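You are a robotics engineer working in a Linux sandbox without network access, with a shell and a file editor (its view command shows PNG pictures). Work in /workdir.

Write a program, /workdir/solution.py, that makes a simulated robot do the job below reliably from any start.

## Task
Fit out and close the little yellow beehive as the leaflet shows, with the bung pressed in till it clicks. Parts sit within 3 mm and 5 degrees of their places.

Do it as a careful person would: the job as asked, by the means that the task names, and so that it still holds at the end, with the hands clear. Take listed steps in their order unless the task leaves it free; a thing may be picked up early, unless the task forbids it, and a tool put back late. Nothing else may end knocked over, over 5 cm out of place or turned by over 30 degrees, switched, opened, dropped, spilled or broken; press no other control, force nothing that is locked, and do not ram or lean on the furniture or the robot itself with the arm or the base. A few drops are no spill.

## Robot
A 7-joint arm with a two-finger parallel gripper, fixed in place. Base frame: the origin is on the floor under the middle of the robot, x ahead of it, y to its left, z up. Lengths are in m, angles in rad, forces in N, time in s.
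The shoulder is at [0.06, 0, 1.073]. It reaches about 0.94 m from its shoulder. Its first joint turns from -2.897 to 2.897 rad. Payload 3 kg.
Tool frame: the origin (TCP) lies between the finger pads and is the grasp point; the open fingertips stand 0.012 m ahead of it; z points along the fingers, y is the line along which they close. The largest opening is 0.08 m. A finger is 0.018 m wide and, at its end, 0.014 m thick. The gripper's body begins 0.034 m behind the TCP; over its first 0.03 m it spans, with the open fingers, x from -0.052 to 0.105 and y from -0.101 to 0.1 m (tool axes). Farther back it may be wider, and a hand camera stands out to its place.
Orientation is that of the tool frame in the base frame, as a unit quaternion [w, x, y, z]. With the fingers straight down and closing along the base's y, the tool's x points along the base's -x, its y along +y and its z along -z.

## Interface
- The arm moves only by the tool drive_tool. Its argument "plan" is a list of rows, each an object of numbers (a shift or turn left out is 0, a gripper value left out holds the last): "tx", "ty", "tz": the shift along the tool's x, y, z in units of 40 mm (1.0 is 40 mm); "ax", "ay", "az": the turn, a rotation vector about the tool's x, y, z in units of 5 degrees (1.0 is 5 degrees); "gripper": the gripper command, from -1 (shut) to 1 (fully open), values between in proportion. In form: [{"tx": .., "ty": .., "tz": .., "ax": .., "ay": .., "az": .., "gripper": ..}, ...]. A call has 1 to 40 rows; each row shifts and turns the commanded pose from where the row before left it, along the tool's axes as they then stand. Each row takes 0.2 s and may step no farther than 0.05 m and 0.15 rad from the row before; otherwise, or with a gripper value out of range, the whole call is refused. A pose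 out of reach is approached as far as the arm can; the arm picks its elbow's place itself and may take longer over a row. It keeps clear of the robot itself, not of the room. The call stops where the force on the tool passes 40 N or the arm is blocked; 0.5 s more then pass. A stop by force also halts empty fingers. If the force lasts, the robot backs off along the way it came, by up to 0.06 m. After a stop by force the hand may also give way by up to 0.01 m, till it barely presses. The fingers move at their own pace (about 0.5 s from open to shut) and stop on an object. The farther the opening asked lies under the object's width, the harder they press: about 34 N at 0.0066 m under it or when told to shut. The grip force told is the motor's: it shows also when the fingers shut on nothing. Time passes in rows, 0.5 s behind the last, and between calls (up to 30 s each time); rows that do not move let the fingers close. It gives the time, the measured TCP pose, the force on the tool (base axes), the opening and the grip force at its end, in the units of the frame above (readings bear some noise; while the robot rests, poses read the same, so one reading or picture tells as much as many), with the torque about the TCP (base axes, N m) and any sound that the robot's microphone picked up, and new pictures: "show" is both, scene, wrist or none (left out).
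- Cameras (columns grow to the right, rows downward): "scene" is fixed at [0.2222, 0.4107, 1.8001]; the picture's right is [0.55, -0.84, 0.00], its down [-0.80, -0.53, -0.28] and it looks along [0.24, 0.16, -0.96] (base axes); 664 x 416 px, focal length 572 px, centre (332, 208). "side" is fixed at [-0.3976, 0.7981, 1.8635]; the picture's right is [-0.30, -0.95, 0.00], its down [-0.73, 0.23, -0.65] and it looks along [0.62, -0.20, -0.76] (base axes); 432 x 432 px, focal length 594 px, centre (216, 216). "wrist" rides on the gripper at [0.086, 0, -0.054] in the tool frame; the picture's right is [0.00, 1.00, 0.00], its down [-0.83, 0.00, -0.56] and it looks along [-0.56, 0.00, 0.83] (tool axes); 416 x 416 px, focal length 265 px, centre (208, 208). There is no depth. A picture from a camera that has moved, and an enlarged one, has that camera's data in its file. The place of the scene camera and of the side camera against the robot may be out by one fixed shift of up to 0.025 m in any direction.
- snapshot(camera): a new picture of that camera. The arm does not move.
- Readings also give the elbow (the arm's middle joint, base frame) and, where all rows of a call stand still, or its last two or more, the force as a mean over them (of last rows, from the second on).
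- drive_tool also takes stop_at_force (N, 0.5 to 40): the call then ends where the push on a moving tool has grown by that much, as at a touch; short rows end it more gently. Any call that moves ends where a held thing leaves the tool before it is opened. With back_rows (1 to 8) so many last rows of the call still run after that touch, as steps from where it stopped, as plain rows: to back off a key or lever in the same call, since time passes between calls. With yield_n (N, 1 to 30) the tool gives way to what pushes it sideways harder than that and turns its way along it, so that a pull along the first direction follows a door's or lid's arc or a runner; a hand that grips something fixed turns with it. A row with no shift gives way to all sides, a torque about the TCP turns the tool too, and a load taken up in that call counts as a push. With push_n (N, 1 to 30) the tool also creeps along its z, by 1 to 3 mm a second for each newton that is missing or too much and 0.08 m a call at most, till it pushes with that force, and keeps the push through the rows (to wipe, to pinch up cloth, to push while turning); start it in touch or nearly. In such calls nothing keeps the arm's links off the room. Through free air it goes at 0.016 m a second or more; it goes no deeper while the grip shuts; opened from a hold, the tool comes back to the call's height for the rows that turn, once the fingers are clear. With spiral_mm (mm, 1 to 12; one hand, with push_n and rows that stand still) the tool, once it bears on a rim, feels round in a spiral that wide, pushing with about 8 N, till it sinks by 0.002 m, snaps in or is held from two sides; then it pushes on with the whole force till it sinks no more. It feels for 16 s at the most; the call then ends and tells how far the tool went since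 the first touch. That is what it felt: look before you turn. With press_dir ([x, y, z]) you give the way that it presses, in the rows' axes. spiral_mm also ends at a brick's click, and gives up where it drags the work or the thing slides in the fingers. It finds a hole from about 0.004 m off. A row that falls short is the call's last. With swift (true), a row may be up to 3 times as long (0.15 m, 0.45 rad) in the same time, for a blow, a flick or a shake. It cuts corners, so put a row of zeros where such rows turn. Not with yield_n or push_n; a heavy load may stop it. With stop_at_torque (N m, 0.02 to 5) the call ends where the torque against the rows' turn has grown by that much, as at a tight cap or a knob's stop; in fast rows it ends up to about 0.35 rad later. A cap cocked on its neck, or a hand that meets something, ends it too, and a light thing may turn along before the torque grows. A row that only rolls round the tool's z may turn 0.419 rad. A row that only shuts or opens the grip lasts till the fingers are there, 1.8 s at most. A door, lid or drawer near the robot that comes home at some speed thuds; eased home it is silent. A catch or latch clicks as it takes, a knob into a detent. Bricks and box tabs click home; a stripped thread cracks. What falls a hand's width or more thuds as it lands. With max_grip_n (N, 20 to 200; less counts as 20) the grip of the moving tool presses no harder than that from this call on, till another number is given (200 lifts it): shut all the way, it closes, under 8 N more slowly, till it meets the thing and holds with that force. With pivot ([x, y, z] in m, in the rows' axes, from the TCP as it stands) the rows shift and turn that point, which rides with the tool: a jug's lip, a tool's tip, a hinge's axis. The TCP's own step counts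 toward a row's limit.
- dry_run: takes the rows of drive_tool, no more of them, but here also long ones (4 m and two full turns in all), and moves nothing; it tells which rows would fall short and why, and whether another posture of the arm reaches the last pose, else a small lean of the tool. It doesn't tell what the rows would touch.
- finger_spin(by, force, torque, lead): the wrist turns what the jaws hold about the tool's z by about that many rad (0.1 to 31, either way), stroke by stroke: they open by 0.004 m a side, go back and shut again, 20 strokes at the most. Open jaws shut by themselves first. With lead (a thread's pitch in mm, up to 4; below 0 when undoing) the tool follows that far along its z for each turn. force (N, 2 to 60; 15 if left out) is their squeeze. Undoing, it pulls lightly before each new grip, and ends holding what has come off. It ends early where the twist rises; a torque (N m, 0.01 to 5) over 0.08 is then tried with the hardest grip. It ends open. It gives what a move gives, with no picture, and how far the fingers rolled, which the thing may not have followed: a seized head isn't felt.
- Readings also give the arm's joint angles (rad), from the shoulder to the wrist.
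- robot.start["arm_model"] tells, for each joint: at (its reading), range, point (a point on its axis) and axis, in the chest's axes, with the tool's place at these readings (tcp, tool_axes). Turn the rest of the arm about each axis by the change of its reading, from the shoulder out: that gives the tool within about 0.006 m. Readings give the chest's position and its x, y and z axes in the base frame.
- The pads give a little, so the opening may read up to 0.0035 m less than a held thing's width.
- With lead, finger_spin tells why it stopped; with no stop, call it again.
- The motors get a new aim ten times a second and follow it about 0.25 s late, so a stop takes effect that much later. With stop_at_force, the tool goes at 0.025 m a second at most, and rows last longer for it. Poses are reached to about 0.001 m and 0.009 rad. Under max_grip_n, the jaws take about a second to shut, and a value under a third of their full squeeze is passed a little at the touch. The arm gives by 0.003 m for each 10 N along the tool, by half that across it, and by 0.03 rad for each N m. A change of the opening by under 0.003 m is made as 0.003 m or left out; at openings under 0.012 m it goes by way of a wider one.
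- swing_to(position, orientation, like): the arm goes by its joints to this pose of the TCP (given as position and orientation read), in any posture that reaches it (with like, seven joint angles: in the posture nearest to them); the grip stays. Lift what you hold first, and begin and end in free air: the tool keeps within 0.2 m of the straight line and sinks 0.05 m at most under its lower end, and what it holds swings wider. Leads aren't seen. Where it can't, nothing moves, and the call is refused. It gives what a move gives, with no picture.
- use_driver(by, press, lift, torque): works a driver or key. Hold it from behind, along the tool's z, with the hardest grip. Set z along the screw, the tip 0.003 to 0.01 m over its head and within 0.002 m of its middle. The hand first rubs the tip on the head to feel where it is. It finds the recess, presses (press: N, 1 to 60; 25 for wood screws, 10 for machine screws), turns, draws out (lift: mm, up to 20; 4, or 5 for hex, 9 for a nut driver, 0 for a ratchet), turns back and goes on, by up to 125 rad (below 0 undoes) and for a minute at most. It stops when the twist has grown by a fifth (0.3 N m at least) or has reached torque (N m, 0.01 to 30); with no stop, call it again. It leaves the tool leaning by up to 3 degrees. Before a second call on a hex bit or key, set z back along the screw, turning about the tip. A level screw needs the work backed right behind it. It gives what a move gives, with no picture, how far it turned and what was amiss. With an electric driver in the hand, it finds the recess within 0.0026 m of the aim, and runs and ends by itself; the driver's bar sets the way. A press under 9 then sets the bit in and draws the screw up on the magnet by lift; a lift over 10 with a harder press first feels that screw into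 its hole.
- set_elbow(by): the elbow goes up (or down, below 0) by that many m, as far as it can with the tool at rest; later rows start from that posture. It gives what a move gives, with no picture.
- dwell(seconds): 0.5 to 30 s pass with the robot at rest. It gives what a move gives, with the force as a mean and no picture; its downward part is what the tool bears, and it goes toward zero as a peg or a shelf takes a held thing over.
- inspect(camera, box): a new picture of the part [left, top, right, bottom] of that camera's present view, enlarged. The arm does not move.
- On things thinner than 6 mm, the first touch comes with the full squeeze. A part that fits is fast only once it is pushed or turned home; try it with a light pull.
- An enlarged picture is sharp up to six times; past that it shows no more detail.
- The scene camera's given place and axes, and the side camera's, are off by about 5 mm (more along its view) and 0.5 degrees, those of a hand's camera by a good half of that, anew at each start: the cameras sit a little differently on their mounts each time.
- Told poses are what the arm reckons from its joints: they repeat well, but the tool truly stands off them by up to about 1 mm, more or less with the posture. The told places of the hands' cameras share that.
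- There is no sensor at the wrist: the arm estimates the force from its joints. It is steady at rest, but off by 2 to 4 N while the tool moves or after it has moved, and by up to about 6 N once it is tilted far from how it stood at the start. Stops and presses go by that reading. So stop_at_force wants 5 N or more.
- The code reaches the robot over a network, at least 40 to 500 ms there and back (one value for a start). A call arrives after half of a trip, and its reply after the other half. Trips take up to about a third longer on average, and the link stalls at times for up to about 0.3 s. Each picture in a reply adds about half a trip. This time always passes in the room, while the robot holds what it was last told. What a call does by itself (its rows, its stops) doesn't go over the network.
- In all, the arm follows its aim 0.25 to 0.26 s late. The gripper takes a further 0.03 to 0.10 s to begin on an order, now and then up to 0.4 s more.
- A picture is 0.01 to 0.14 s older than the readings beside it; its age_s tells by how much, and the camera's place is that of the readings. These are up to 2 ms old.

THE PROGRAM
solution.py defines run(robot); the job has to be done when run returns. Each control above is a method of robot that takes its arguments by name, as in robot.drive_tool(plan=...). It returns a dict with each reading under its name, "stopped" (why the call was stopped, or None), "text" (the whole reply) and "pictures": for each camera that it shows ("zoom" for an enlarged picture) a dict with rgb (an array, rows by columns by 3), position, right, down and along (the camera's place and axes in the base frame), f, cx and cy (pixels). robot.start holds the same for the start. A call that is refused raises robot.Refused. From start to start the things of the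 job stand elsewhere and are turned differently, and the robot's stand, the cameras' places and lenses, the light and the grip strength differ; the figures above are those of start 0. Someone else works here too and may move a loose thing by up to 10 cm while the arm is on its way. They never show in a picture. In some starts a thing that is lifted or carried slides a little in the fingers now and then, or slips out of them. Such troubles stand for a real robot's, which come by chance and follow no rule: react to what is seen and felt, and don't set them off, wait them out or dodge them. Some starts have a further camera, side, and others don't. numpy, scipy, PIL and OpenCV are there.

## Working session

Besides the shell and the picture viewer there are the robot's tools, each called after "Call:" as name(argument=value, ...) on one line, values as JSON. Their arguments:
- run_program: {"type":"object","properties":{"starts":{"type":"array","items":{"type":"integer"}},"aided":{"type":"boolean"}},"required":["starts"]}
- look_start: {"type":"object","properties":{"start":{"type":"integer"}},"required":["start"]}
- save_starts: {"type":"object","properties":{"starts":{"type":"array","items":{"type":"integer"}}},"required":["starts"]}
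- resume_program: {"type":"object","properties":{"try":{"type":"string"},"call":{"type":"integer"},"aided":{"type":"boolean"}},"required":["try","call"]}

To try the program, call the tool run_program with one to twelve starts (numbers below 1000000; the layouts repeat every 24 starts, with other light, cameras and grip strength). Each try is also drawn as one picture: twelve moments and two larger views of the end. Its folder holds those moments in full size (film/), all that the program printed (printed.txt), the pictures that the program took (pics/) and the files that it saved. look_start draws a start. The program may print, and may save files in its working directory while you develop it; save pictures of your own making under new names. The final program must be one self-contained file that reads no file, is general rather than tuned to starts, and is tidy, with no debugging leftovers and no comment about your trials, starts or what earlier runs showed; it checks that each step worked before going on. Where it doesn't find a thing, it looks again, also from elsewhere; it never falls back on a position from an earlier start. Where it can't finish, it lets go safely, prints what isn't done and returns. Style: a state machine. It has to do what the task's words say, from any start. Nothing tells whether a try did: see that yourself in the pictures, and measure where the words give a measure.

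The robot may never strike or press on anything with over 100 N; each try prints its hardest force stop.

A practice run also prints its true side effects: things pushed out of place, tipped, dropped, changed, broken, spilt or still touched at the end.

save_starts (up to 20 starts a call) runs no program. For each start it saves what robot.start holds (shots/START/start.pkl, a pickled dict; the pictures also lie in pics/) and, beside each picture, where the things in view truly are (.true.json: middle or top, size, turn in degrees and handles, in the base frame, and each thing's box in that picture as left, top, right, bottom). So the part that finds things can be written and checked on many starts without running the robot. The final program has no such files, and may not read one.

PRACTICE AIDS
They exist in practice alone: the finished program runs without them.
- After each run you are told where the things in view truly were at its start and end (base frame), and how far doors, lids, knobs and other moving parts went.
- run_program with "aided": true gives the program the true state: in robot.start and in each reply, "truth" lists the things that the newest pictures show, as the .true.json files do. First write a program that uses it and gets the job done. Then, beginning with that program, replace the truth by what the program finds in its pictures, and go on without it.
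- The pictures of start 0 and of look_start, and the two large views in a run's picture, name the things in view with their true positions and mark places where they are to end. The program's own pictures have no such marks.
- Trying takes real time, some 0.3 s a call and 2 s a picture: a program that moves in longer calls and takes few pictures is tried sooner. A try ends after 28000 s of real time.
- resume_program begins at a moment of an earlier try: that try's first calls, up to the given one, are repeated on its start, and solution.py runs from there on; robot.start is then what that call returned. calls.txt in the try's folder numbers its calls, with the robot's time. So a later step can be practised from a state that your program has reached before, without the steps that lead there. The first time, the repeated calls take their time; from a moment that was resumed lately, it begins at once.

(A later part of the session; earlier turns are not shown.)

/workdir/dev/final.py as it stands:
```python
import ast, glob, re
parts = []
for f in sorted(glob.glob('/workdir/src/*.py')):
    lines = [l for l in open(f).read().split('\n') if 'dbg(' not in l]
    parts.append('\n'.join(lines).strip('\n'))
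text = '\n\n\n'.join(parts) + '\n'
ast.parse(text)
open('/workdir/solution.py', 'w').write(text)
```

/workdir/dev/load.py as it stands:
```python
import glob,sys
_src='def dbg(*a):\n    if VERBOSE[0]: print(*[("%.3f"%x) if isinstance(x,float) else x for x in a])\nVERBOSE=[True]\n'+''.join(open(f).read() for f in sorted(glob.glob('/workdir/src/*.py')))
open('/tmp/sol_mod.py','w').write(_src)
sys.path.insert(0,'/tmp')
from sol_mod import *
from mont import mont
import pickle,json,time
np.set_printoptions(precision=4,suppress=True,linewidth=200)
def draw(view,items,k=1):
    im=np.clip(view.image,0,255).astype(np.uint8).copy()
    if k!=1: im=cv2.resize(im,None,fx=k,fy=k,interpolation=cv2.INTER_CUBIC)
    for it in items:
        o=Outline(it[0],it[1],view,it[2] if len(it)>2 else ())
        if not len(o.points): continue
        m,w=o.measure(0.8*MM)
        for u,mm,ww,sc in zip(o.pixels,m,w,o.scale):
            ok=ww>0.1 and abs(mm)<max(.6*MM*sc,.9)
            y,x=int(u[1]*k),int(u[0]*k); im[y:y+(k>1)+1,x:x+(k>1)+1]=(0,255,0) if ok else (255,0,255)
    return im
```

View /tmp/a.png

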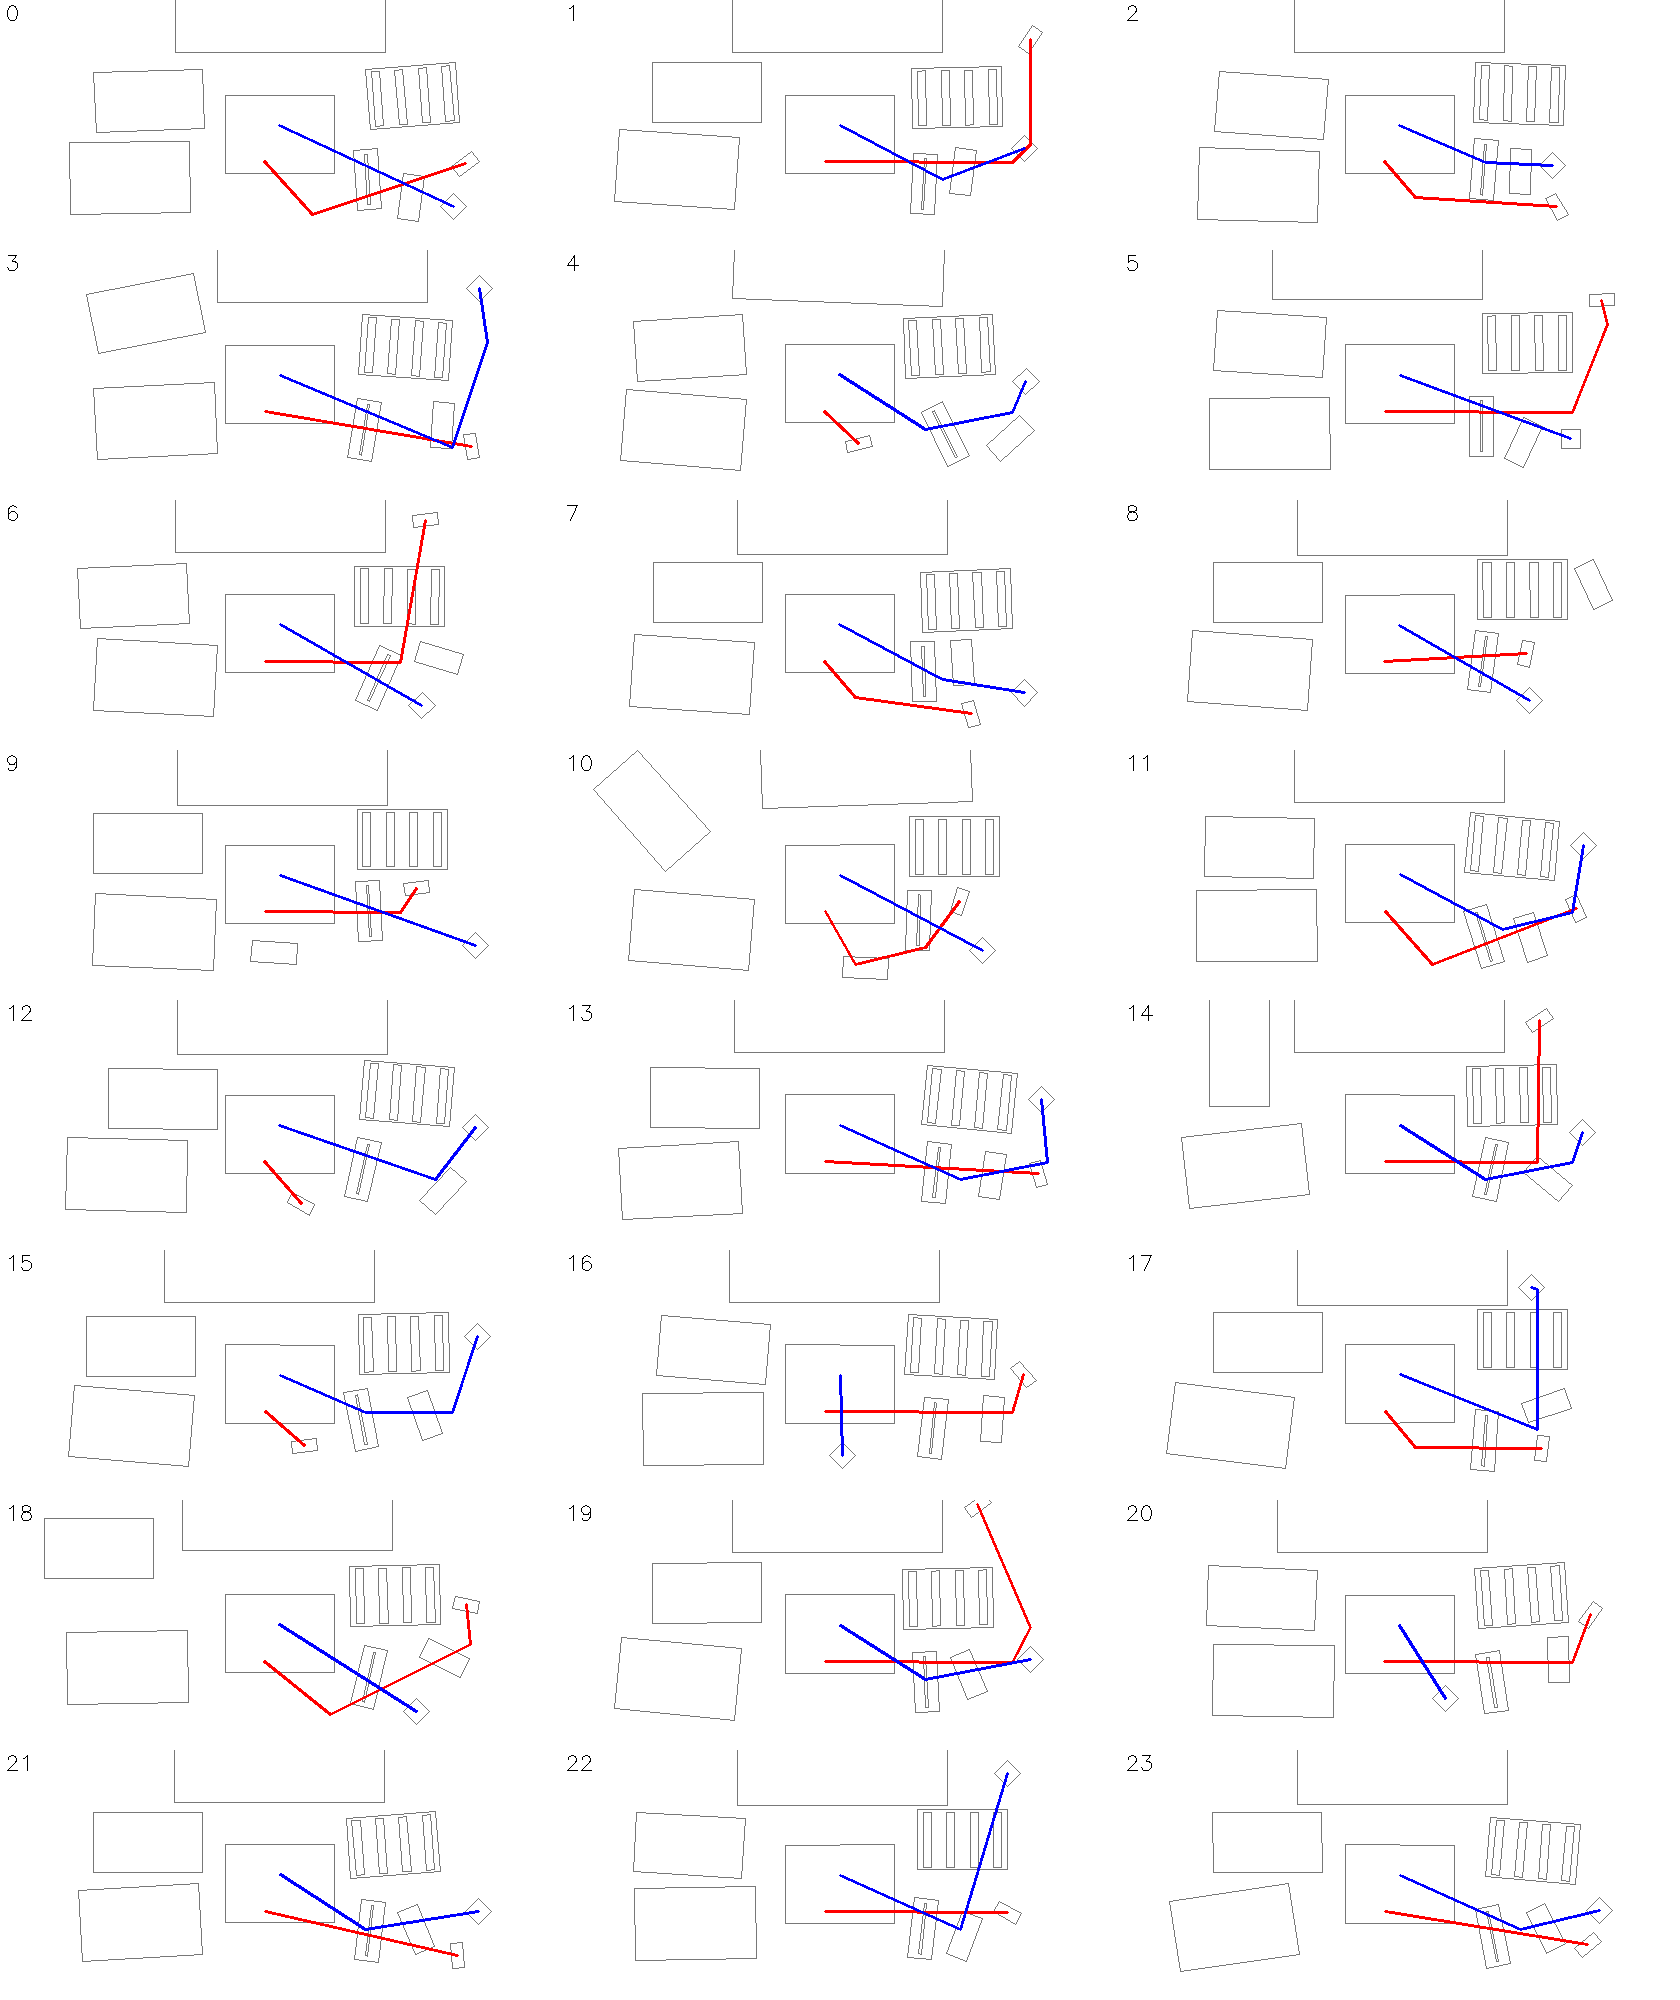

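Call:
run_program(starts=[163,164,165,166,167,168,169,171,173,174,182,185])

```text
start 163: the program ran to its end; ended at 1047 s after 544 calls; force stops 0; side effects: none; picture: runs/065_start163/film.png
truly, at the start (base frame, m): comb frame middle [0.56, 0.283, 0.797], turned -44.0 degrees; comb frame middle [0.594, 0.25, 0.797], turned -44.0 degrees; comb frame middle [0.628, 0.218, 0.797], turned -44.0 degrees; comb frame middle [0.662, 0.185, 0.797], turned -44.0 degrees; queen excluder middle [0.46, 0.149, 0.789], turned -43.0 degrees; bee feeder middle [0.533, 0.097, 0.784], turned -23.0 degrees; entrance block middle [0.785, 0.324, 0.751], turned -8.0 degrees; crown board middle [0.279, 0.583, 0.75], turned -45.0 degrees; hive roof middle [0.116, 0.504, 0.768], turned -51.0 degrees; feed hole bung middle [0.641, 0.03, 0.749], turned -46.0 degrees; mating hive body middle [0.408, 0.337, 0.79], turned -45.0 degrees; beehive leaflet middle [0.59, 0.519, 0.873], turned -45.0 degrees; excluder holder middle [0.461, 0.147, 0.751], turned -43.0 degrees
truly, at the end (base frame, m): comb frame middle [0.364, 0.407, 0.797], turned -45.0 degrees; comb frame middle [0.388, 0.383, 0.797], turned -45.0 degrees; comb frame middle [0.412, 0.359, 0.797], turned -45.0 degrees; comb frame middle [0.436, 0.334, 0.797], turned -45.0 degrees; queen excluder middle [0.454, 0.318, 0.794], turned -45.0 degrees; bee feeder middle [0.471, 0.3, 0.794], turned -45.0 degrees; entrance block middle [0.348, 0.32, 0.761], turned 135.0 degrees; crown board middle [0.42, 0.351, 0.85], turned -45.0 degrees; hive roof middle [0.42, 0.35, 0.858], turned -45.0 degrees; feed hole bung middle [0.42, 0.351, 0.849], turned -46.0 degrees; mating hive body middle [0.408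, 0.338, 0.79], turned -45.0 degrees; excluder holder middle [0.463, 0.145, 0.751], turned -42.0 degrees; frame holder middle [0.611, 0.234, 0.79], turned -44.0 degrees; beehive leaflet middle [0.59, 0.519, 0.873], turned -45.0 degrees

start 164: the program ran to its end; ended at 1228 s after 598 calls; force stops 0; side effects: none; picture: runs/065_start164/film.png
truly, at the start (base frame, m): comb frame middle [0.581, 0.407, 0.797], turned -41.0 degrees; comb frame middle [0.617, 0.376, 0.797], turned -41.0 degrees; comb frame middle [0.652, 0.345, 0.797], turned -41.0 degrees; comb frame middle [0.687, 0.314, 0.797], turned -41.0 degrees; queen excluder middle [0.467, 0.281, 0.789], turned -36.0 degrees; bee feeder middle [0.597, 0.216, 0.784], turned -43.0 degrees; entrance block middle [0.704, 0.235, 0.751], turned -171.0 degrees; crown board middle [0.264, 0.725, 0.75], turned -48.0 degrees; hive roof middle [0.164, 0.591, 0.768], turned -46.0 degrees; feed hole bung middle [0.382, 0.323, 0.749], turned -28.0 degrees; excluder holder middle [0.469, 0.279, 0.751], turned -36.0 degrees; frame holder middle [0.634, 0.36, 0.79], turned -41.0 degrees; mating hive body middle [0.408, 0.479, 0.79], turned -45.0 degrees
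truly, at the end (base frame, m): comb frame middle [0.364, 0.549, 0.797], turned -45.0 degrees; comb frame middle [0.388, 0.524, 0.797], turned -45.0 degrees; comb frame middle [0.412, 0.501, 0.797], turned -45.0 degrees; comb frame middle [0.436, 0.476, 0.797], turned -45.0 degrees; queen excluder middle [0.454, 0.459, 0.794], turned -45.0 degrees; bee feeder middle [0.473, 0.441, 0.794], turned -45.0 degrees; entrance block middle [0.348, 0.462, 0.761], turned 135.0 degrees; crown board middle [0.42, 0.491, 0.85], turned -45.0 degrees; hive roof middle [0.421, 0.491, 0.858], turned -45.0 degrees; feed hole bung middle [0.42, 0.491, 0.849], turned -28.0 degrees; mating hive body middle [0.408, 0.479, 0.79], turned -45.0 degrees; excluder holder middle [0.466, 0.281, 0.751], turned -36.0 degrees; beehive leaflet middle [0.568, 0.684, 0.873], turned -44.0 degrees; frame holder middle [0.634, 0.36, 0.79], turned -41.0 degrees

start 165: the program ran to its end; ended at 896 s after 470 calls; force stops 0; side effects: none; picture: runs/065_start165/film.png
truly, at the start (base frame, m): comb frame middle [0.605, 0.455, 0.797], turned -41.0 degrees; comb frame middle [0.641, 0.424, 0.797], turned -41.0 degrees; comb frame middle [0.677, 0.393, 0.797], turned -41.0 degrees; comb frame middle [0.712, 0.363, 0.797], turned -41.0 degrees; queen excluder middle [0.503, 0.322, 0.789], turned -52.0 degrees; bee feeder middle [0.571, 0.258, 0.784], turned 158.0 degrees; entrance block middle [0.593, 0.162, 0.751], turned -131.0 degrees; crown board middle [0.315, 0.76, 0.75], turned -45.0 degrees; hive roof middle [0.191, 0.657, 0.768], turned -41.0 degrees; feed hole bung middle [0.686, 0.194, 0.749], turned -34.0 degrees; excluder holder middle [0.505, 0.321, 0.751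], turned -52.0 degrees
truly, at the end (base frame, m): comb frame middle [0.399, 0.584, 0.797], turned -45.0 degrees; comb frame middle [0.423, 0.56, 0.797], turned -45.0 degrees; comb frame middle [0.448, 0.536, 0.797], turned -45.0 degrees; comb frame middle [0.472, 0.512, 0.797], turned -45.0 degrees; queen excluder middle [0.487, 0.494, 0.794], turned -45.0 degrees; bee feeder middle [0.506, 0.476, 0.794], turned 135.0 degrees; entrance block middle [0.384, 0.497, 0.761], turned -45.0 degrees; crown board middle [0.456, 0.527, 0.85], turned -45.0 degrees; hive roof middle [0.456, 0.527, 0.858], turned -45.0 degrees; feed hole bung middle [0.456, 0.527, 0.849], turned -35.0 degrees; mating hive body middle [0.443, 0.514, 0.79], turned -45.0 degrees; excluder holder middle [0.505, 0.321, 0.751], turned -52.0 degrees; beehive leaflet middle [0.625, 0.696, 0.873], turned -45.0 degrees; frame holder middle [0.659, 0.409, 0.79], turned -41.0 degrees

start 166: the program ran to its end; ended at 1000 s after 500 calls; force stops 0; side effects: none; picture: runs/065_start166/film.png
truly, at the start (base frame, m): comb frame middle [0.558, 0.453, 0.797], turned -45.0 degrees; comb frame middle [0.592, 0.42, 0.797], turned -45.0 degrees; comb frame middle [0.625, 0.386, 0.797], turned -45.0 degrees; comb frame middle [0.658, 0.353, 0.797], turned -45.0 degrees; queen excluder middle [0.425, 0.335, 0.789], turned -51.0 degrees; bee feeder middle [0.475, 0.265, 0.784], turned -68.0 degrees; entrance block middle [0.568, 0.236, 0.751], turned 105.0 degrees; crown board middle [0.215, 0.782, 0.75], turned -49.0 degrees; hive roof middle [0.114, 0.663, 0.768], turned -44.0 degrees; feed hole bung middle [0.766, 0.432, 0.749], turned 35.0 degrees; excluder holder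 middle [0.427, 0.333, 0.751], turned -51.0 degrees; frame holder middle [0.608, 0.403, 0.79], turned -45.0 degrees; mating hive body middle [0.373, 0.514, 0.79], turned -45.0 degrees
truly, at the end (base frame, m): comb frame middle [0.328, 0.584, 0.797], turned -45.0 degrees; comb frame middle [0.352, 0.56, 0.797], turned -45.0 degrees; comb frame middle [0.377, 0.536, 0.797], turned -45.0 degrees; comb frame middle [0.4, 0.511, 0.797], turned -45.0 degrees; queen excluder middle [0.417, 0.494, 0.794], turned -45.0 degrees; bee feeder middle [0.437, 0.476, 0.794], turned -45.0 degrees; entrance block middle [0.312, 0.497, 0.761], turned 135.0 degrees; crown board middle [0.385, 0.528, 0.85], turned -45.0 degrees; hive roof middle [0.384, 0.528, 0.858], turned -44.0 degrees; feed hole bung middle [0.385, 0.528, 0.849], turned 37.0 degrees; mating hive body middle [0.372, 0.514, 0.79], turned -45.0 degrees; excluder holder middle [0.427, 0.333, 0.751], turned -51.0 degrees; beehive leaflet middle [0.554, 0.695, 0.873], turned -45.0 degrees; frame holder middle [0.608, 0.403, 0.79], turned -45.0 degrees

start 167: the program ran to its end; ended at 1106 s after 476 calls; force stops 0; side effects: none; picture: runs/065_start167/film.png
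truly, at the start (base frame, m): comb frame middle [0.597, 0.391, 0.797], turned -50.0 degrees; comb frame middle [0.627, 0.355, 0.797], turned -50.0 degrees; comb frame middle [0.658, 0.32, 0.797], turned -50.0 degrees; comb frame middle [0.688, 0.284, 0.797], turned -50.0 degrees; queen excluder middle [0.463, 0.274, 0.789], turned -34.0 degrees; bee feeder middle [0.551, 0.21, 0.784], turned -18.0 degrees; entrance block middle [0.588, 0.127, 0.751], turned 175.0 degrees; crown board middle [0.279, 0.725, 0.75], turned -45.0 degrees; hive roof middle [0.112, 0.651, 0.768], turned 143.0 degrees; feed hole bung middle [0.653, 0.159, 0.749], turned -46.0 degrees; excluder holder middle [0.465, 0.273, 0.751], turned -34.0 degrees; frame holder middle [0.643, 0.338, 0.79], turned -50.0 degrees
truly, at the end (base frame, m): comb frame middle [0.364, 0.549, 0.797], turned -45.0 degrees; comb frame middle [0.388, 0.525, 0.797], turned -45.0 degrees; comb frame middle [0.412, 0.5, 0.797], turned -44.0 degrees; comb frame middle [0.436, 0.476, 0.797], turned -45.0 degrees; queen excluder middle [0.454, 0.46, 0.794], turned -44.0 degrees; bee feeder middle [0.471, 0.441, 0.794], turned -45.0 degrees; entrance block middle [0.348, 0.462, 0.761], turned 135.0 degrees; crown board middle [0.42, 0.492, 0.85], turned -45.0 degrees; hive roof middle [0.421, 0.491, 0.858], turned 135.0 degrees; feed hole bung middle [0.42, 0.492, 0.849], turned -46.0 degrees; mating hive body middle [0.408, 0.479, 0.79], turned -45.0 degrees; excluder holder middle [0.464, 0.274, 0.751], turned -33.0 degrees; beehive leaflet middle [0.59, 0.66, 0.873], turned -45.0 degrees; frame holder middle [0.641, 0.339, 0.79], turned -49.0 degrees

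start 168: the program ran to its end; ended at 1220 s after 561 calls; force stops 0; side effects: none; picture: runs/065_start168/film.png
truly, at the start (base frame, m): comb frame middle [0.63, 0.496, 0.797], turned -40.0 degrees; comb frame middle [0.666, 0.465, 0.797], turned -40.0 degrees; comb frame middle [0.702, 0.435, 0.797], turned -40.0 degrees; comb frame middle [0.738, 0.404, 0.797], turned -40.0 degrees; queen excluder middle [0.501, 0.398, 0.789], turned -42.0 degrees; bee feeder middle [0.539, 0.309, 0.784], turned -51.0 degrees; entrance block middle [0.663, 0.28, 0.751], turned 172.0 degrees; crown board middle [0.305, 0.816, 0.75], turned -43.0 degrees; hive roof middle [0.169, 0.736, 0.768], turned -44.0 degrees; feed hole bung middle [0.586, 0.236, 0.749], turned -123.0 degrees; excluder holder middle [0.503, 0.396, 0.751], turned -42.0 degrees
truly, at the end (base frame, m): comb frame middle [0.399, 0.655, 0.797], turned -45.0 degrees; comb frame middle [0.424, 0.63, 0.797], turned -45.0 degrees; comb frame middle [0.447, 0.606, 0.797], turned -44.0 degrees; comb frame middle [0.471, 0.582, 0.797], turned -45.0 degrees; queen excluder middle [0.488, 0.565, 0.794], turned -45.0 degrees; bee feeder middle [0.508, 0.547, 0.794], turned -45.0 degrees; entrance block middle [0.384, 0.567, 0.761], turned 135.0 degrees; crown board middle [0.456, 0.598, 0.85], turned -45.0 degrees; hive roof middle [0.456, 0.598, 0.858], turned -45.0 degrees; feed hole bung middle [0.456, 0.598, 0.849], turned -123.0 degrees; mating hive body middle [0.443, 0.585, 0.79], turned -45.0 degrees; excluder holder middle [0.503, 0.396, 0.751], turned -42.0 degrees; beehive leaflet middle [0.625, 0.766, 0.873], turned -45.0 degrees; frame holder middle [0.684, 0.45,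 0.79], turned -40.0 degrees

start 169: the program ran to its end; ended at 1027 s after 528 calls; force stops 0; side effects: none; picture: runs/065_start169/film.png
truly, at the start (base frame, m): comb frame middle [0.344, 0.506, 0.797], turned 136.0 degrees; comb frame middle [0.31, 0.539, 0.797], turned 136.0 degrees; comb frame middle [0.276, 0.571, 0.797], turned 136.0 degrees; comb frame middle [0.242, 0.604, 0.797], turned 136.0 degrees; queen excluder middle [0.464, 0.627, 0.789], turned 132.0 degrees; bee feeder middle [0.389, 0.668, 0.784], turned 127.0 degrees; entrance block middle [0.107, 0.577, 0.751], turned 10.0 degrees; crown board middle [0.64, 0.194, 0.75], turned 135.0 degrees; hive roof middle [0.792, 0.261, 0.768], turned 131.0 degrees; feed hole bung middle [0.271, 0.721, 0.749], turned 46.0 degrees; beehive leaflet middle [0.33, 0.259, 0.873], turned 135.0 degrees; mating hive body middle [0.511, 0.441, 0.79], turned 135.0 degrees
truly, at the end (base frame, m): comb frame middle [0.557, 0.371, 0.797], turned 135.0 degrees; comb frame middle [0.532, 0.395, 0.797], turned 135.0 degrees; comb frame middle [0.508, 0.418, 0.797], turned 135.0 degrees; comb frame middle [0.483, 0.442, 0.797], turned 135.0 degrees; queen excluder middle [0.466, 0.459, 0.794], turned 135.0 degrees; bee feeder middle [0.448, 0.479, 0.794], turned 135.0 degrees; entrance block middle [0.572, 0.458, 0.761], turned 135.0 degrees; crown board middle [0.499, 0.428, 0.85], turned 135.0 degrees; hive roof middle [0.5, 0.427, 0.858], turned 135.0 degrees; feed hole bung middle [0.499, 0.428, 0.849], turned 47.0 degrees; mating hive body middle [0.512, 0.44, 0.79], turned 135.0 degrees; excluder holder middle [0.464, 0.626, 0.751], turned 132.0 degrees; beehive leaflet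 middle [0.33, 0.259, 0.873], turned 135.0 degrees; frame holder middle [0.293, 0.555, 0.79], turned 136.0 degrees

start 171: the program ran to its end; ended at 981 s after 511 calls; force stops 0; side effects: none; picture: runs/065_start171/film.png
truly, at the start (base frame, m): comb frame middle [0.557, 0.442, 0.797], turned -49.0 degrees; comb frame middle [0.587, 0.407, 0.797], turned -49.0 degrees; comb frame middle [0.618, 0.371, 0.797], turned -49.0 degrees; comb frame middle [0.649, 0.336, 0.797], turned -49.0 degrees; queen excluder middle [0.427, 0.332, 0.789], turned -54.0 degrees; bee feeder middle [0.545, 0.228, 0.784], turned -51.0 degrees; entrance block middle [0.556, 0.157, 0.751], turned 52.0 degrees; crown board middle [0.282, 0.803, 0.75], turned -34.0 degrees; hive roof middle [0.144, 0.637, 0.768], turned -42.0 degrees; feed hole bung middle [0.791, 0.367, 0.749], turned 115.0 degrees; excluder holder middle [0.429, 0.331, 0.751], turned -54.0 degrees
truly, at the end (base frame, m): comb frame middle [0.328, 0.584, 0.797], turned -45.0 degrees; comb frame middle [0.353, 0.56, 0.797], turned -45.0 degrees; comb frame middle [0.377, 0.536, 0.797], turned -45.0 degrees; comb frame middle [0.401, 0.512, 0.797], turned -45.0 degrees; queen excluder middle [0.417, 0.495, 0.794], turned -45.0 degrees; bee feeder middle [0.437, 0.476, 0.794], turned -45.0 degrees; entrance block middle [0.313, 0.497, 0.761], turned 135.0 degrees; crown board middle [0.385, 0.528, 0.85], turned -45.0 degrees; hive roof middle [0.384, 0.528, 0.858], turned -45.0 degrees; mating hive body middle [0.372, 0.514, 0.79], turned -45.0 degrees; excluder holder middle [0.429, 0.331, 0.751], turned -54.0 degrees; beehive leaflet middle [0.616, 0.637, 0.873], turned -45.0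 degrees; frame holder middle [0.603, 0.389, 0.79], turned -49.0 degrees

start 173: the program ran to its end; ended at 1360 s after 618 calls; force stops 0; side effects: none; picture: runs/065_start173/film.png
truly, at the start (base frame, m): comb frame middle [0.808, -0.084, 0.797], turned -90.0 degrees; comb frame middle [0.808, -0.131, 0.797], turned -90.0 degrees; comb frame middle [0.809, -0.178, 0.797], turned -90.0 degrees; comb frame middle [0.809, -0.225, 0.797], turned -90.0 degrees; queen excluder middle [0.643, -0.061, 0.789], turned -90.0 degrees; bee feeder middle [0.61, -0.147, 0.784], turned -115.0 degrees; entrance block middle [0.894, -0.304, 0.751], turned -88.0 degrees; crown board middle [0.808, 0.359, 0.75], turned -94.0 degrees; hive roof middle [0.628, 0.361, 0.768], turned -90.0 degrees; feed hole bung middle [0.617, -0.242, 0.749], turned -44.0 degrees
truly, at the end (base frame, m): comb frame middle [0.745, 0.181, 0.797], turned -90.0 degrees; comb frame middle [0.745, 0.147, 0.797], turned -90.0 degrees; comb frame middle [0.745, 0.113, 0.797], turned -90.0 degrees; comb frame middle [0.744, 0.079, 0.797], turned -90.0 degrees; queen excluder middle [0.744, 0.055, 0.794], turned -90.0 degrees; bee feeder middle [0.744, 0.028, 0.794], turned -90.0 degrees; entrance block middle [0.672, 0.132, 0.761], turned -91.0 degrees; crown board middle [0.745, 0.102, 0.85], turned -90.0 degrees; hive roof middle [0.745, 0.101, 0.858], turned -90.0 degrees; feed hole bung middle [0.745, 0.102, 0.849], turned -44.0 degrees; mating hive body middle [0.727, 0.101, 0.79], turned -90.0 degrees; beehive leaflet middle [0.988, 0.142, 0.873], turned -90.0 degrees; frame holder middle [0.808, -0.155, 0.79], turned -89.0 degrees; excluder holder middle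 [0.643, -0.063, 0.751], turned -90.0 degrees

start 174: the program ran to its end; ended at 1140 s after 581 calls; force stops 0; side effects: none; picture: runs/065_start174/film.png
truly, at the start (base frame, m): comb frame middle [0.511, 0.484, 0.797], turned -46.0 degrees; comb frame middle [0.544, 0.451, 0.797], turned -46.0 degrees; comb frame middle [0.577, 0.417, 0.797], turned -46.0 degrees; comb frame middle [0.61, 0.384, 0.797], turned -46.0 degrees; queen excluder middle [0.415, 0.35, 0.789], turned -69.0 degrees; bee feeder middle [0.531, 0.292, 0.784], turned -151.0 degrees; entrance block middle [0.705, 0.505, 0.751], turned 143.0 degrees; crown board middle [0.183, 0.81, 0.75], turned -42.0 degrees; hive roof middle [0.099, 0.662, 0.768], turned -48.0 degrees; feed hole bung middle [0.438, 0.248, 0.749], turned 71.0 degrees; mating hive body middle [0.337, 0.549, 0.79], turned -45.0 degrees; excluder holder middle [0.415, 0.348, 0.751], turned -69.0 degrees; frame holder middle [0.56, 0.434, 0.79], turned -46.0 degrees; beehive leaflet middle [0.519, 0.731, 0.873], turned -45.0 degrees
truly, at the end (base frame, m): comb frame middle [0.292, 0.619, 0.797], turned -45.0 degrees; comb frame middle [0.317, 0.596, 0.797], turned -45.0 degrees; comb frame middle [0.341, 0.571, 0.797], turned -44.0 degrees; comb frame middle [0.365, 0.548, 0.797], turned -45.0 degrees; queen excluder middle [0.381, 0.53, 0.794], turned -45.0 degrees; bee feeder middle [0.401, 0.512, 0.794], turned 135.0 degrees; entrance block middle [0.277, 0.533, 0.761], turned 135.0 degrees; crown board middle [0.183, 0.81, 0.75], turned -42.0 degrees; hive roof middle [0.099, 0.662, 0.768], turned -48.0 degrees; feed hole bung middle [0.438, 0.248, 0.749], turned 71.0 degrees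; mating hive body middle [0.337, 0.55, 0.79], turned -45.0 degrees; beehive leaflet middle [0.519, 0.731, 0.873], turned -45.0 degrees
Not done: frame holder, crown board, bung, roof

start 182: the program ran to its end; ended at 1017 s after 520 calls; force stops 1, the hardest at 40 N; side effects: none; picture: runs/065_start182/film.png
truly, at the start (base frame, m): comb frame middle [0.277, 0.566, 0.797], turned 136.0 degrees; comb frame middle [0.243, 0.599, 0.797], turned 136.0 degrees; comb frame middle [0.209, 0.631, 0.797], turned 136.0 degrees; comb frame middle [0.175, 0.664, 0.797], turned 136.0 degrees; queen excluder middle [0.363, 0.688, 0.789], turned 123.0 degrees; bee feeder middle [0.295, 0.783, 0.784], turned 6.0 degrees; entrance block middle [0.082, 0.547, 0.751], turned 168.0 degrees; crown board middle [0.552, 0.17, 0.75], turned -134.0 degrees; hive roof middle [0.705, 0.339, 0.768], turned 142.0 degrees; feed hole bung middle [0.18, 0.766, 0.749], turned -132.0 degrees; beehive leaflet middle [0.259, 0.33, 0.873], turned 135.0 degrees; frame holder middle [0.226, 0.615, 0.79], turned 136.0 degrees
truly, at the end (base frame, m): comb frame middle [0.485, 0.442, 0.797], turned 135.0 degrees; comb frame middle [0.46, 0.465, 0.797], turned 135.0 degrees; comb frame middle [0.436, 0.49, 0.797], turned 135.0 degrees; comb frame middle [0.413, 0.515, 0.797], turned 135.0 degrees; queen excluder middle [0.396, 0.531, 0.794], turned 135.0 degrees; bee feeder middle [0.377, 0.549, 0.794], turned 135.0 degrees; entrance block middle [0.5, 0.528, 0.761], turned -45.0 degrees; crown board middle [0.429, 0.5, 0.85], turned -44.0 degrees; hive roof middle [0.428, 0.498, 0.858], turned 136.0 degrees; feed hole bung middle [0.429, 0.5, 0.849],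 turned -132.0 degrees; mating hive body middle [0.44, 0.511, 0.79], turned 135.0 degrees; excluder holder middle [0.362, 0.69, 0.751], turned 123.0 degrees; beehive leaflet middle [0.259, 0.33, 0.873], turned 135.0 degrees; frame holder middle [0.226, 0.615, 0.79], turned 136.0 degrees

start 185: the program ran to its end; ended at 1282 s after 632 calls; force stops 0; side effects: none; picture: runs/065_start185/film.png
truly, at the start (base frame, m): comb frame middle [0.558, 0.453, 0.797], turned -45.0 degrees; comb frame middle [0.591, 0.42, 0.797], turned -45.0 degrees; comb frame middle [0.625, 0.386, 0.797], turned -45.0 degrees; comb frame middle [0.658, 0.353, 0.797], turned -45.0 degrees; queen excluder middle [0.411, 0.315, 0.789], turned -49.0 degrees; bee feeder middle [0.549, 0.277, 0.784], turned 64.0 degrees; entrance block middle [0.482, 0.222, 0.751], turned -140.0 degrees; crown board middle [0.244, 0.76, 0.75], turned -45.0 degrees; hive roof middle [0.074, 0.697, 0.768], turned -52.0 degrees; feed hole bung middle [0.695, 0.465, 0.749], turned -12.0 degrees
truly, at the end (base frame, m): comb frame middle [0.329, 0.585, 0.797], turned -45.0 degrees; comb frame middle [0.352, 0.56, 0.797], turned -45.0 degrees; comb frame middle [0.376, 0.535, 0.797], turned -45.0 degrees; comb frame middle [0.4, 0.511, 0.797], turned -45.0 degrees; queen excluder middle [0.417, 0.494, 0.794], turned -45.0 degrees; bee feeder middle [0.437, 0.476, 0.794], turned 135.0 degrees; entrance block middle [0.312, 0.497, 0.761], turned -45.0 degrees; crown board middle [0.386, 0.527, 0.85], turned -45.0 degrees; hive roof middle [0.386, 0.527, 0.858], turned -45.0 degrees; mating hive body middle [0.372, 0.514, 0.79], turned -45.0 degrees; excluder holder middle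 [0.412, 0.314, 0.751], turned -49.0 degrees; beehive leaflet middle [0.554, 0.696, 0.873], turned -45.0 degrees; frame holder middle [0.608, 0.404, 0.79], turned -45.0 degrees
```

```bash
cd /workdir/dev && python ev.py 065 | cut -c1-260; grep -n "SLIPPED\|BLOCKED\|CLEARING\|GIVE_UP\|SHOVE\|FOUND" ../runs/065_start174/log.txt ../runs/065_start182/log.txt | cut -c1-250
```

```text
065_start163 545  HELD1@49 INSERT FAILED@372 SEARCH@401
065_start164 599  REVIEW excluder holder@66 HELD1@189 HELD1@237 SLIPPED@332 FOUND!@348 INSERT FAILED@415 INSERT FAILED@433
065_start165 471  HELD1@137 HELD1@140
065_start166 501  HELD1@282
065_start167 477  UNREACHED!@330 UNWOUND!@334 HELD1@455
065_start168 562  INSERT FAILED@246 UNREACHED!@341 BLOCKED@341 HELD1@346 INSERT FAILED@359 SLIPPED@403 FOUND!@419
065_start169 529  REVIEW excluder holder@67 HELD1@511
065_start171 512  OFFSEAT!@430
065_start173 619  CLEARING!@298 HELD1@373 HELD1@453
065_start174 582  REVIEW feeder 0@35 CLEARING!@313 UNWOUND!@400 UNREACHED!@442 BLOCKED@442 UNREACHED!@448 BLOCKED@448 UNREACHED!@454 BLOCKED@454 UNREACHED!@460 BLOCKED@460 UNREACHED!@466 BLOCKED@466 UNREACHED!@472 BLOCKED@472 UNREACHED!@478 BLOCKED@478 UNREACH
065_start182 521  BLOCKED@2 HELD1@56 HELD1@497
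065_start185 633  SLIPPED@41 FOUND!@55 FOUND!@62 HELD1@231 HELD1@325 HELD1@415 CLEARING!@432 SLIPPED@589 HELD1@613
../runs/065_start174/log.txt:219:[313] CLEARING! frame holder [-532.   -5.   20.    0.   -0.    0.]
../runs/065_start174/log.txt:292:[442] BLOCKED
../runs/065_start174/log.txt:296:[448] BLOCKED
../runs/065_start174/log.txt:300:[454] BLOCKED
../runs/065_start174/log.txt:304:[460] BLOCKED
../runs/065_start174/log.txt:308:[466] BLOCKED
../runs/065_start174/log.txt:312:[472] BLOCKED
../runs/065_start174/log.txt:316:[478] BLOCKED
../runs/065_start174/log.txt:320:[484] BLOCKED
../runs/065_start174/log.txt:324:[490] BLOCKED
../runs/065_start174/log.txt:328:[496] BLOCKED
../runs/065_start174/log.txt:332:[502] BLOCKED
../runs/065_start174/log.txt:336:[508] BLOCKED
../runs/065_start174/log.txt:340:[514] BLOCKED
../runs/065_start174/log.txt:344:[520] BLOCKED
../runs/065_start174/log.txt:348:[526] BLOCKED
../runs/065_start174/log.txt:352:[532] BLOCKED
../runs/065_start174/log.txt:356:[538] BLOCKED
../runs/065_start174/log.txt:360:[544] BLOCKED
../runs/065_start174/log.txt:364:[550] BLOCKED
../runs/065_start174/log.txt:368:[556] BLOCKED
../runs/065_start174/log.txt:372:[562] BLOCKED
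../runs/065_start174/log.txt:376:[568] BLOCKED
../runs/065_start174/log.txt:380:[574] BLOCKED
../runs/065_start174/log.txt:384:[580] BLOCKED
../runs/065_start174/log.txt:386:[581] == GIVE_UP frame holder
../runs/065_start182/log.txt:4:[2] BLOCKED
```

```bash
cd /workdir/dev && ./rng 065_start174 312 450 200 | grep -v "follow\|held \|adjust" | head -120
```

```text
[313] == CHOOSE entrance block
[313] == MAKE_ROOM entrance block
[313] CLEARING! frame holder [-532. -5. 20. 0 0 0.]
[313] == GLANCE frame holder
[318] == CHOOSE frame holder
[318] plan 0.682 [ 0.8 -54. 93.1] tilt -8 entry [ 0 0. 0 0. 0 -0.] drop 0.000
[320] find entrance block False 0.560
[320] find bung False 0.560
[335] shut 12.100 [-0.71 0.16 0.49 0.13 0.13 0.39] [-2.9 0.4 -0.6]
[350] mouth True [ 0.6 -0.1 10.2 0.1 0 -0.4]
[351] down False [ 0.6 0.6 0.9 0.2 0 -0.5] [-0.7 1.2 -0.8]
[355] CHECK frame holder 0.916 [ 2.1 1.2 0 0. 0 -0.3] rival 0.917 [ 2.1 1.1 0.1 0 0 -0.3]
[355] == GLANCE entrance block
[362] == CHOOSE entrance block
[362] plan 4.924 [ 1.8 -4.1 21.7] tilt 48 entry [0 0 0 0. 0 -0.] drop 0.000 STAGING [277. 124. -1. 0 0. -0.] lean 0.000
[376] shut 54.200 [-0.74 0.69 0.11 -0.46 -0.13 0.47] [-0.4 2.6 0.2]
[392] mouth True [-0.2 -0.4 10.1 -0.1 0 -0.6]
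[393] down False [ 0.5 -0.1 -0.2 -0.1 0 -0.6] [-1.1 2.1 1.1]
[395] == CHOOSE entrance block
[395] plan 2.044 [0 -6.4 23.6] tilt 24 entry [ 0 0 0 0. 0 0.] drop 0.000
[400] UNWOUND! [ 1.004 0.288 -0.389 1.765 -0.052 0.916 -0.754] [0.6048 0.3894 1.0734] [ 0.2416 -0.0067 -0.9704]
[402] find bung False 0.560
[417] shut 49.100 [ 0.1 -0.53 0.46 -0.62 -0.22 0.39] [-0.4 3.1 0.1]
[430] mouth True [-0.1 0.4 8. -0.3 0.2 -0.4]
[431] down False [-0.3 0.3 0.6 -0.3 0 -0.4] [-0.5 1.3 1.2]
[436] CHECK entrance block 0.754 [-0.5 0.1 0 0 0 -0.2] rival 0.892 [-0.7 0.4 -1.1 -0.8 -0.1 -0.2]
[436] == GLANCE frame holder
[442] UNREACHED! row 4 (row 4: joint 1 at its end (1 is at the shoulder); short by 0.015 m and 0.017 rad)
[442] BLOCKED
[442] == BACK_OFF frame holder
[443] == GLANCE frame holder
[448] UNREACHED! row 4 (row 4: joint 1 at its end (1 is at the shoulder); short by 0.014 m and 0.017 rad)
[448] BLOCKED
[448] == BACK_OFF frame holder
[449] == GLANCE frame holder
```

```bash
cd /workdir/dev && ./rng 065_start182 0 12 400; head -8 ../runs/065_start182/calls.txt | cut -c1-400; echo; ./rng 065_start167 312 340 260 | grep -v follow; echo; ./rng 065_start168 330 362 260| grep -v follow
```

```text
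[0] == FIND_HIVE queen excluder
[1] scene hive 0.862
[2] STOP stopped in row 1: the arm was blocked (arm near the robot's body); the commanded pose is now the measured one [-0.0402, 0.4455, 1.0302] [0.6, 0.2, -0.2]
[2] BLOCKED
[2] == BACK_OFF queen excluder
[3] == FIND_HIVE queen excluder
[9] scene hive 0.965
[12] wrist hive 0.981
[12] == CALIBRATE queen excluder

1 0.5 s snapshot
2 6.5 s drive_tool
3 8.4 s drive_tool
4 11.3 s drive_tool
5 20.2 s drive_tool
6 26.8 s drive_tool
7 28.4 s set_elbow
8 28.6 s snapshot

[319] held 0.909 [ 0.3 0 -0.1 -0.2 0.1 0 ]
[326] mouth True [-0.2 0.3 7.9 -0.1 0.3 0.1]
[327] down False [ 0.1 0 0.1 -0.2 0.2 0.1] [ 1.2 -0.2 1.5]
[330] UNREACHED! row 13 (row 13: joint 5, 6 at its end (1 is at the shoulder); short by 0.014 m and 0.017 rad)
[334] UNWOUND! [ 0.99 0.049 0.131 1.653 0.002 1.084 -0.78 ] [0.341 0.579 1.253] [ 0.1466 0.3163 -0.9373]
[336] CHECK entrance block 0.745 [-0.6 -0.1 0 -0.1 0 -0.4] rival 0.742 [-0.5 -0.4 0.2 -0.6 -0.1 -0.4]
[336] == GLANCE crown board


[336] shut 49.300 [ 0.28 0.31 -0.15 0.2 -0.05 -0.73] [-1.2 2. 0.9]
[341] UNREACHED! row 31 (row 31: the arm would meet the robot's body; short by 0.004 m and 0.017 rad)
[341] BLOCKED
[341] == BACK_OFF entrance block
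[346] HELD1 0.829 [ 1.1 0.1 2. -0.1 2.3 -0.1]
[356] mouth True [ 1. 0.3 7.5 -0.1 -0.2 -0.1]
[357] down False [ 0.3 -0.6 3.7 -0.1 -0.2 0 ] [-1.5 2.6 0.5]
[359] held 0.000 [ 1.1 0.1 2. -0.1 2.3 -0.1]
[359] INSERT FAILED 3.610
[359] == RETRY entrance block
```

```bash
cd /workdir/dev && cat rec.py | head -70; cat build.sh; ls; ls ../runs/065_start174
```

```text
from load import *
import re
class Rec:
    """Recorded run: .view(k) gives the View of call k, .tool(k) the tool pose then."""
    def __init__(s,d):
        if not d.startswith('/'): d=(glob.glob('/workdir/runs/%s'%d)+glob.glob('/workdir/runs/%s_*'%d))[0]
        s.d=d; s.log=sum((pickle.load(open(f,'rb')) for f in sorted(glob.glob(d+'/rec*.pkl'))),[]); s.txt=open(d+'/log.txt').read()
        m=re.findall(r'mount \[([^\]]*)\]',s.txt)
        s.mount=nudged(np.eye(4),np.eye(4),np.array(m[-1].split(),float)*MM_DEG) if m else np.eye(4)
    def reply(s,k):
        while 'position' not in s.log[k][2]: k-=1
        return s.log[k][2]
    def tool(s,k):
        r=s.reply(k); w,x,y,z=r['orientation']; return pose(Rotation.from_quat([x,y,z,w]).as_matrix(),r['position'])
    def view(s,k):
        p=s.log[k][2]['pictures']; name=[n for n in p][0]
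        if name=='scene': return View(p[name])
        return View(p[name],s.mount,[(s.tool(k),fingers(s.reply(k)['width'])+[[-1.5*MM],[1.5*MM]]*np.array([1,0,1]))])
    def pics(s): return [k for k,c in enumerate(s.log) if c[0] in('snapshot','inspect')]
    def truth(s,k,name):
        while k>=0:
            t=[x for x in (s.log[k][2].get('truth') or []) if x['name']==name]
            if t: return t
            k-=1
    def img(s,k):
        p=s.log[k][2]['pictures']; return np.asarray(p[[n for n in p][0]]['rgb'])
    def T(s,k,name,near=None):
        t=s.truth(k,name); 
        if near is not None: t=sorted(t,key=lambda x:np.linalg.norm(np.array(x['centre'])-near))
        return t[0]
def show(ims,cols=3,h=None): mont(ims,'/tmp/a.png',cols,h)
class _R: pass
def bench_at(d,call=10**6):
    """Bench as the log's last STATE line before that call tells it."""
    d=(glob.glob('/workdir/runs/%s'%d)+glob.glob('/workdir/runs/%s_*'%d))[0]; txt=open(d+'/log.txt').read()
    m=[x for x in re.finditer(r'\[(\d+)\] STATE (.*)',txt) if int(x[1])<=call][-1]
    r=_R(); r.start=pickle.load(open('/workdir/shots/0/start.pkl','rb'))
    if glob.glob(d+'/rec*.pkl'): r.start=pickle.load(open(sorted(glob.glob(d+'/rec*.pkl'))[0],'rb'))[0][2]
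    b=Bench(Arm(r)); names={t.name:t for t in [b.table,*b.things]}; st=eval(m[2])
    mm=re.findall(r'mount \[([^\]]*)\]',txt); b.arm.mount=nudged(np.eye(4),np.eye(4),np.array(mm[-1].split(),float)*MM_DEG)
    P={n:None if T is None else pose(Rotation.from_matrix(np.array(T)[:,:3]).as_matrix(),np.array(T)[:,3]) for n,h,T in st}
    for n,h,T in st:
        b.lodge(names[n],names.get(h),None if T is None else (inverse(P[h]) if h else np.eye(4))@P[n])
    first=eval(re.search(r'STATE (.*)',txt)[1]); c=np.vstack([names[n].shape.corners(inverse(b.table.pose)@np.vstack([T,[0,0,0,1]])) for n,h,T in first if h=='table' and n!='leaflet' and T])
    b.extent=ConvexHull(c[:,:2]).equations
    return b
#!/bin/bash
# build.sh [extra files] : dev build with recorder;  build.sh final : clean build
cd /workdir
if [ "$1" = final ]; then python dev/final.py; else cat src/*.py "$@" dev/hook.py > solution.py; fi
python -m py_compile solution.py && rm -rf __pycache__ && wc -l solution.py
base.py
build.sh
bung.pkl
cal.pkl
data.py
dimfit.py
dims.py
drops.py
e1.py
e2.py
e3.py
e4.py
e5.py
e6.py
ed.py
errs.py
ev.py
fails.py
final.py
final_v1.py
held.pkl
hook.py
joints.py
lay.pkl
leaf.pkl
lean.py
lg
load.py
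mix1.txt
mix2.txt
mk.sh
mkheld.py
mkres.py
mont.py
moved.py
pngrun.py
rec.py
replay.py
rng
series.py
slides.py
slips.py
story.py
t_blockbias.py
t_bung.py
t_bungdata.py
t_cal.py
t_chain.py
t_dims2.py
t_dims3.py
t_find.py
t_held.py
t_held2.py
t_hunt.py
t_mix.py
t_plan.py
t_pose.py
t_roof.py
t_slide.py
t_track.py
t_why.py
t_x.py
t_y.py
tools.py
topmap.py
truths.py
unused.py
v.py
x_press.py
calls.txt
film
film.png
log.txt
pics
printed.txt
rec00.pkl
rec01.pkl
rec02.pkl
rec03.pkl
solution.py
```

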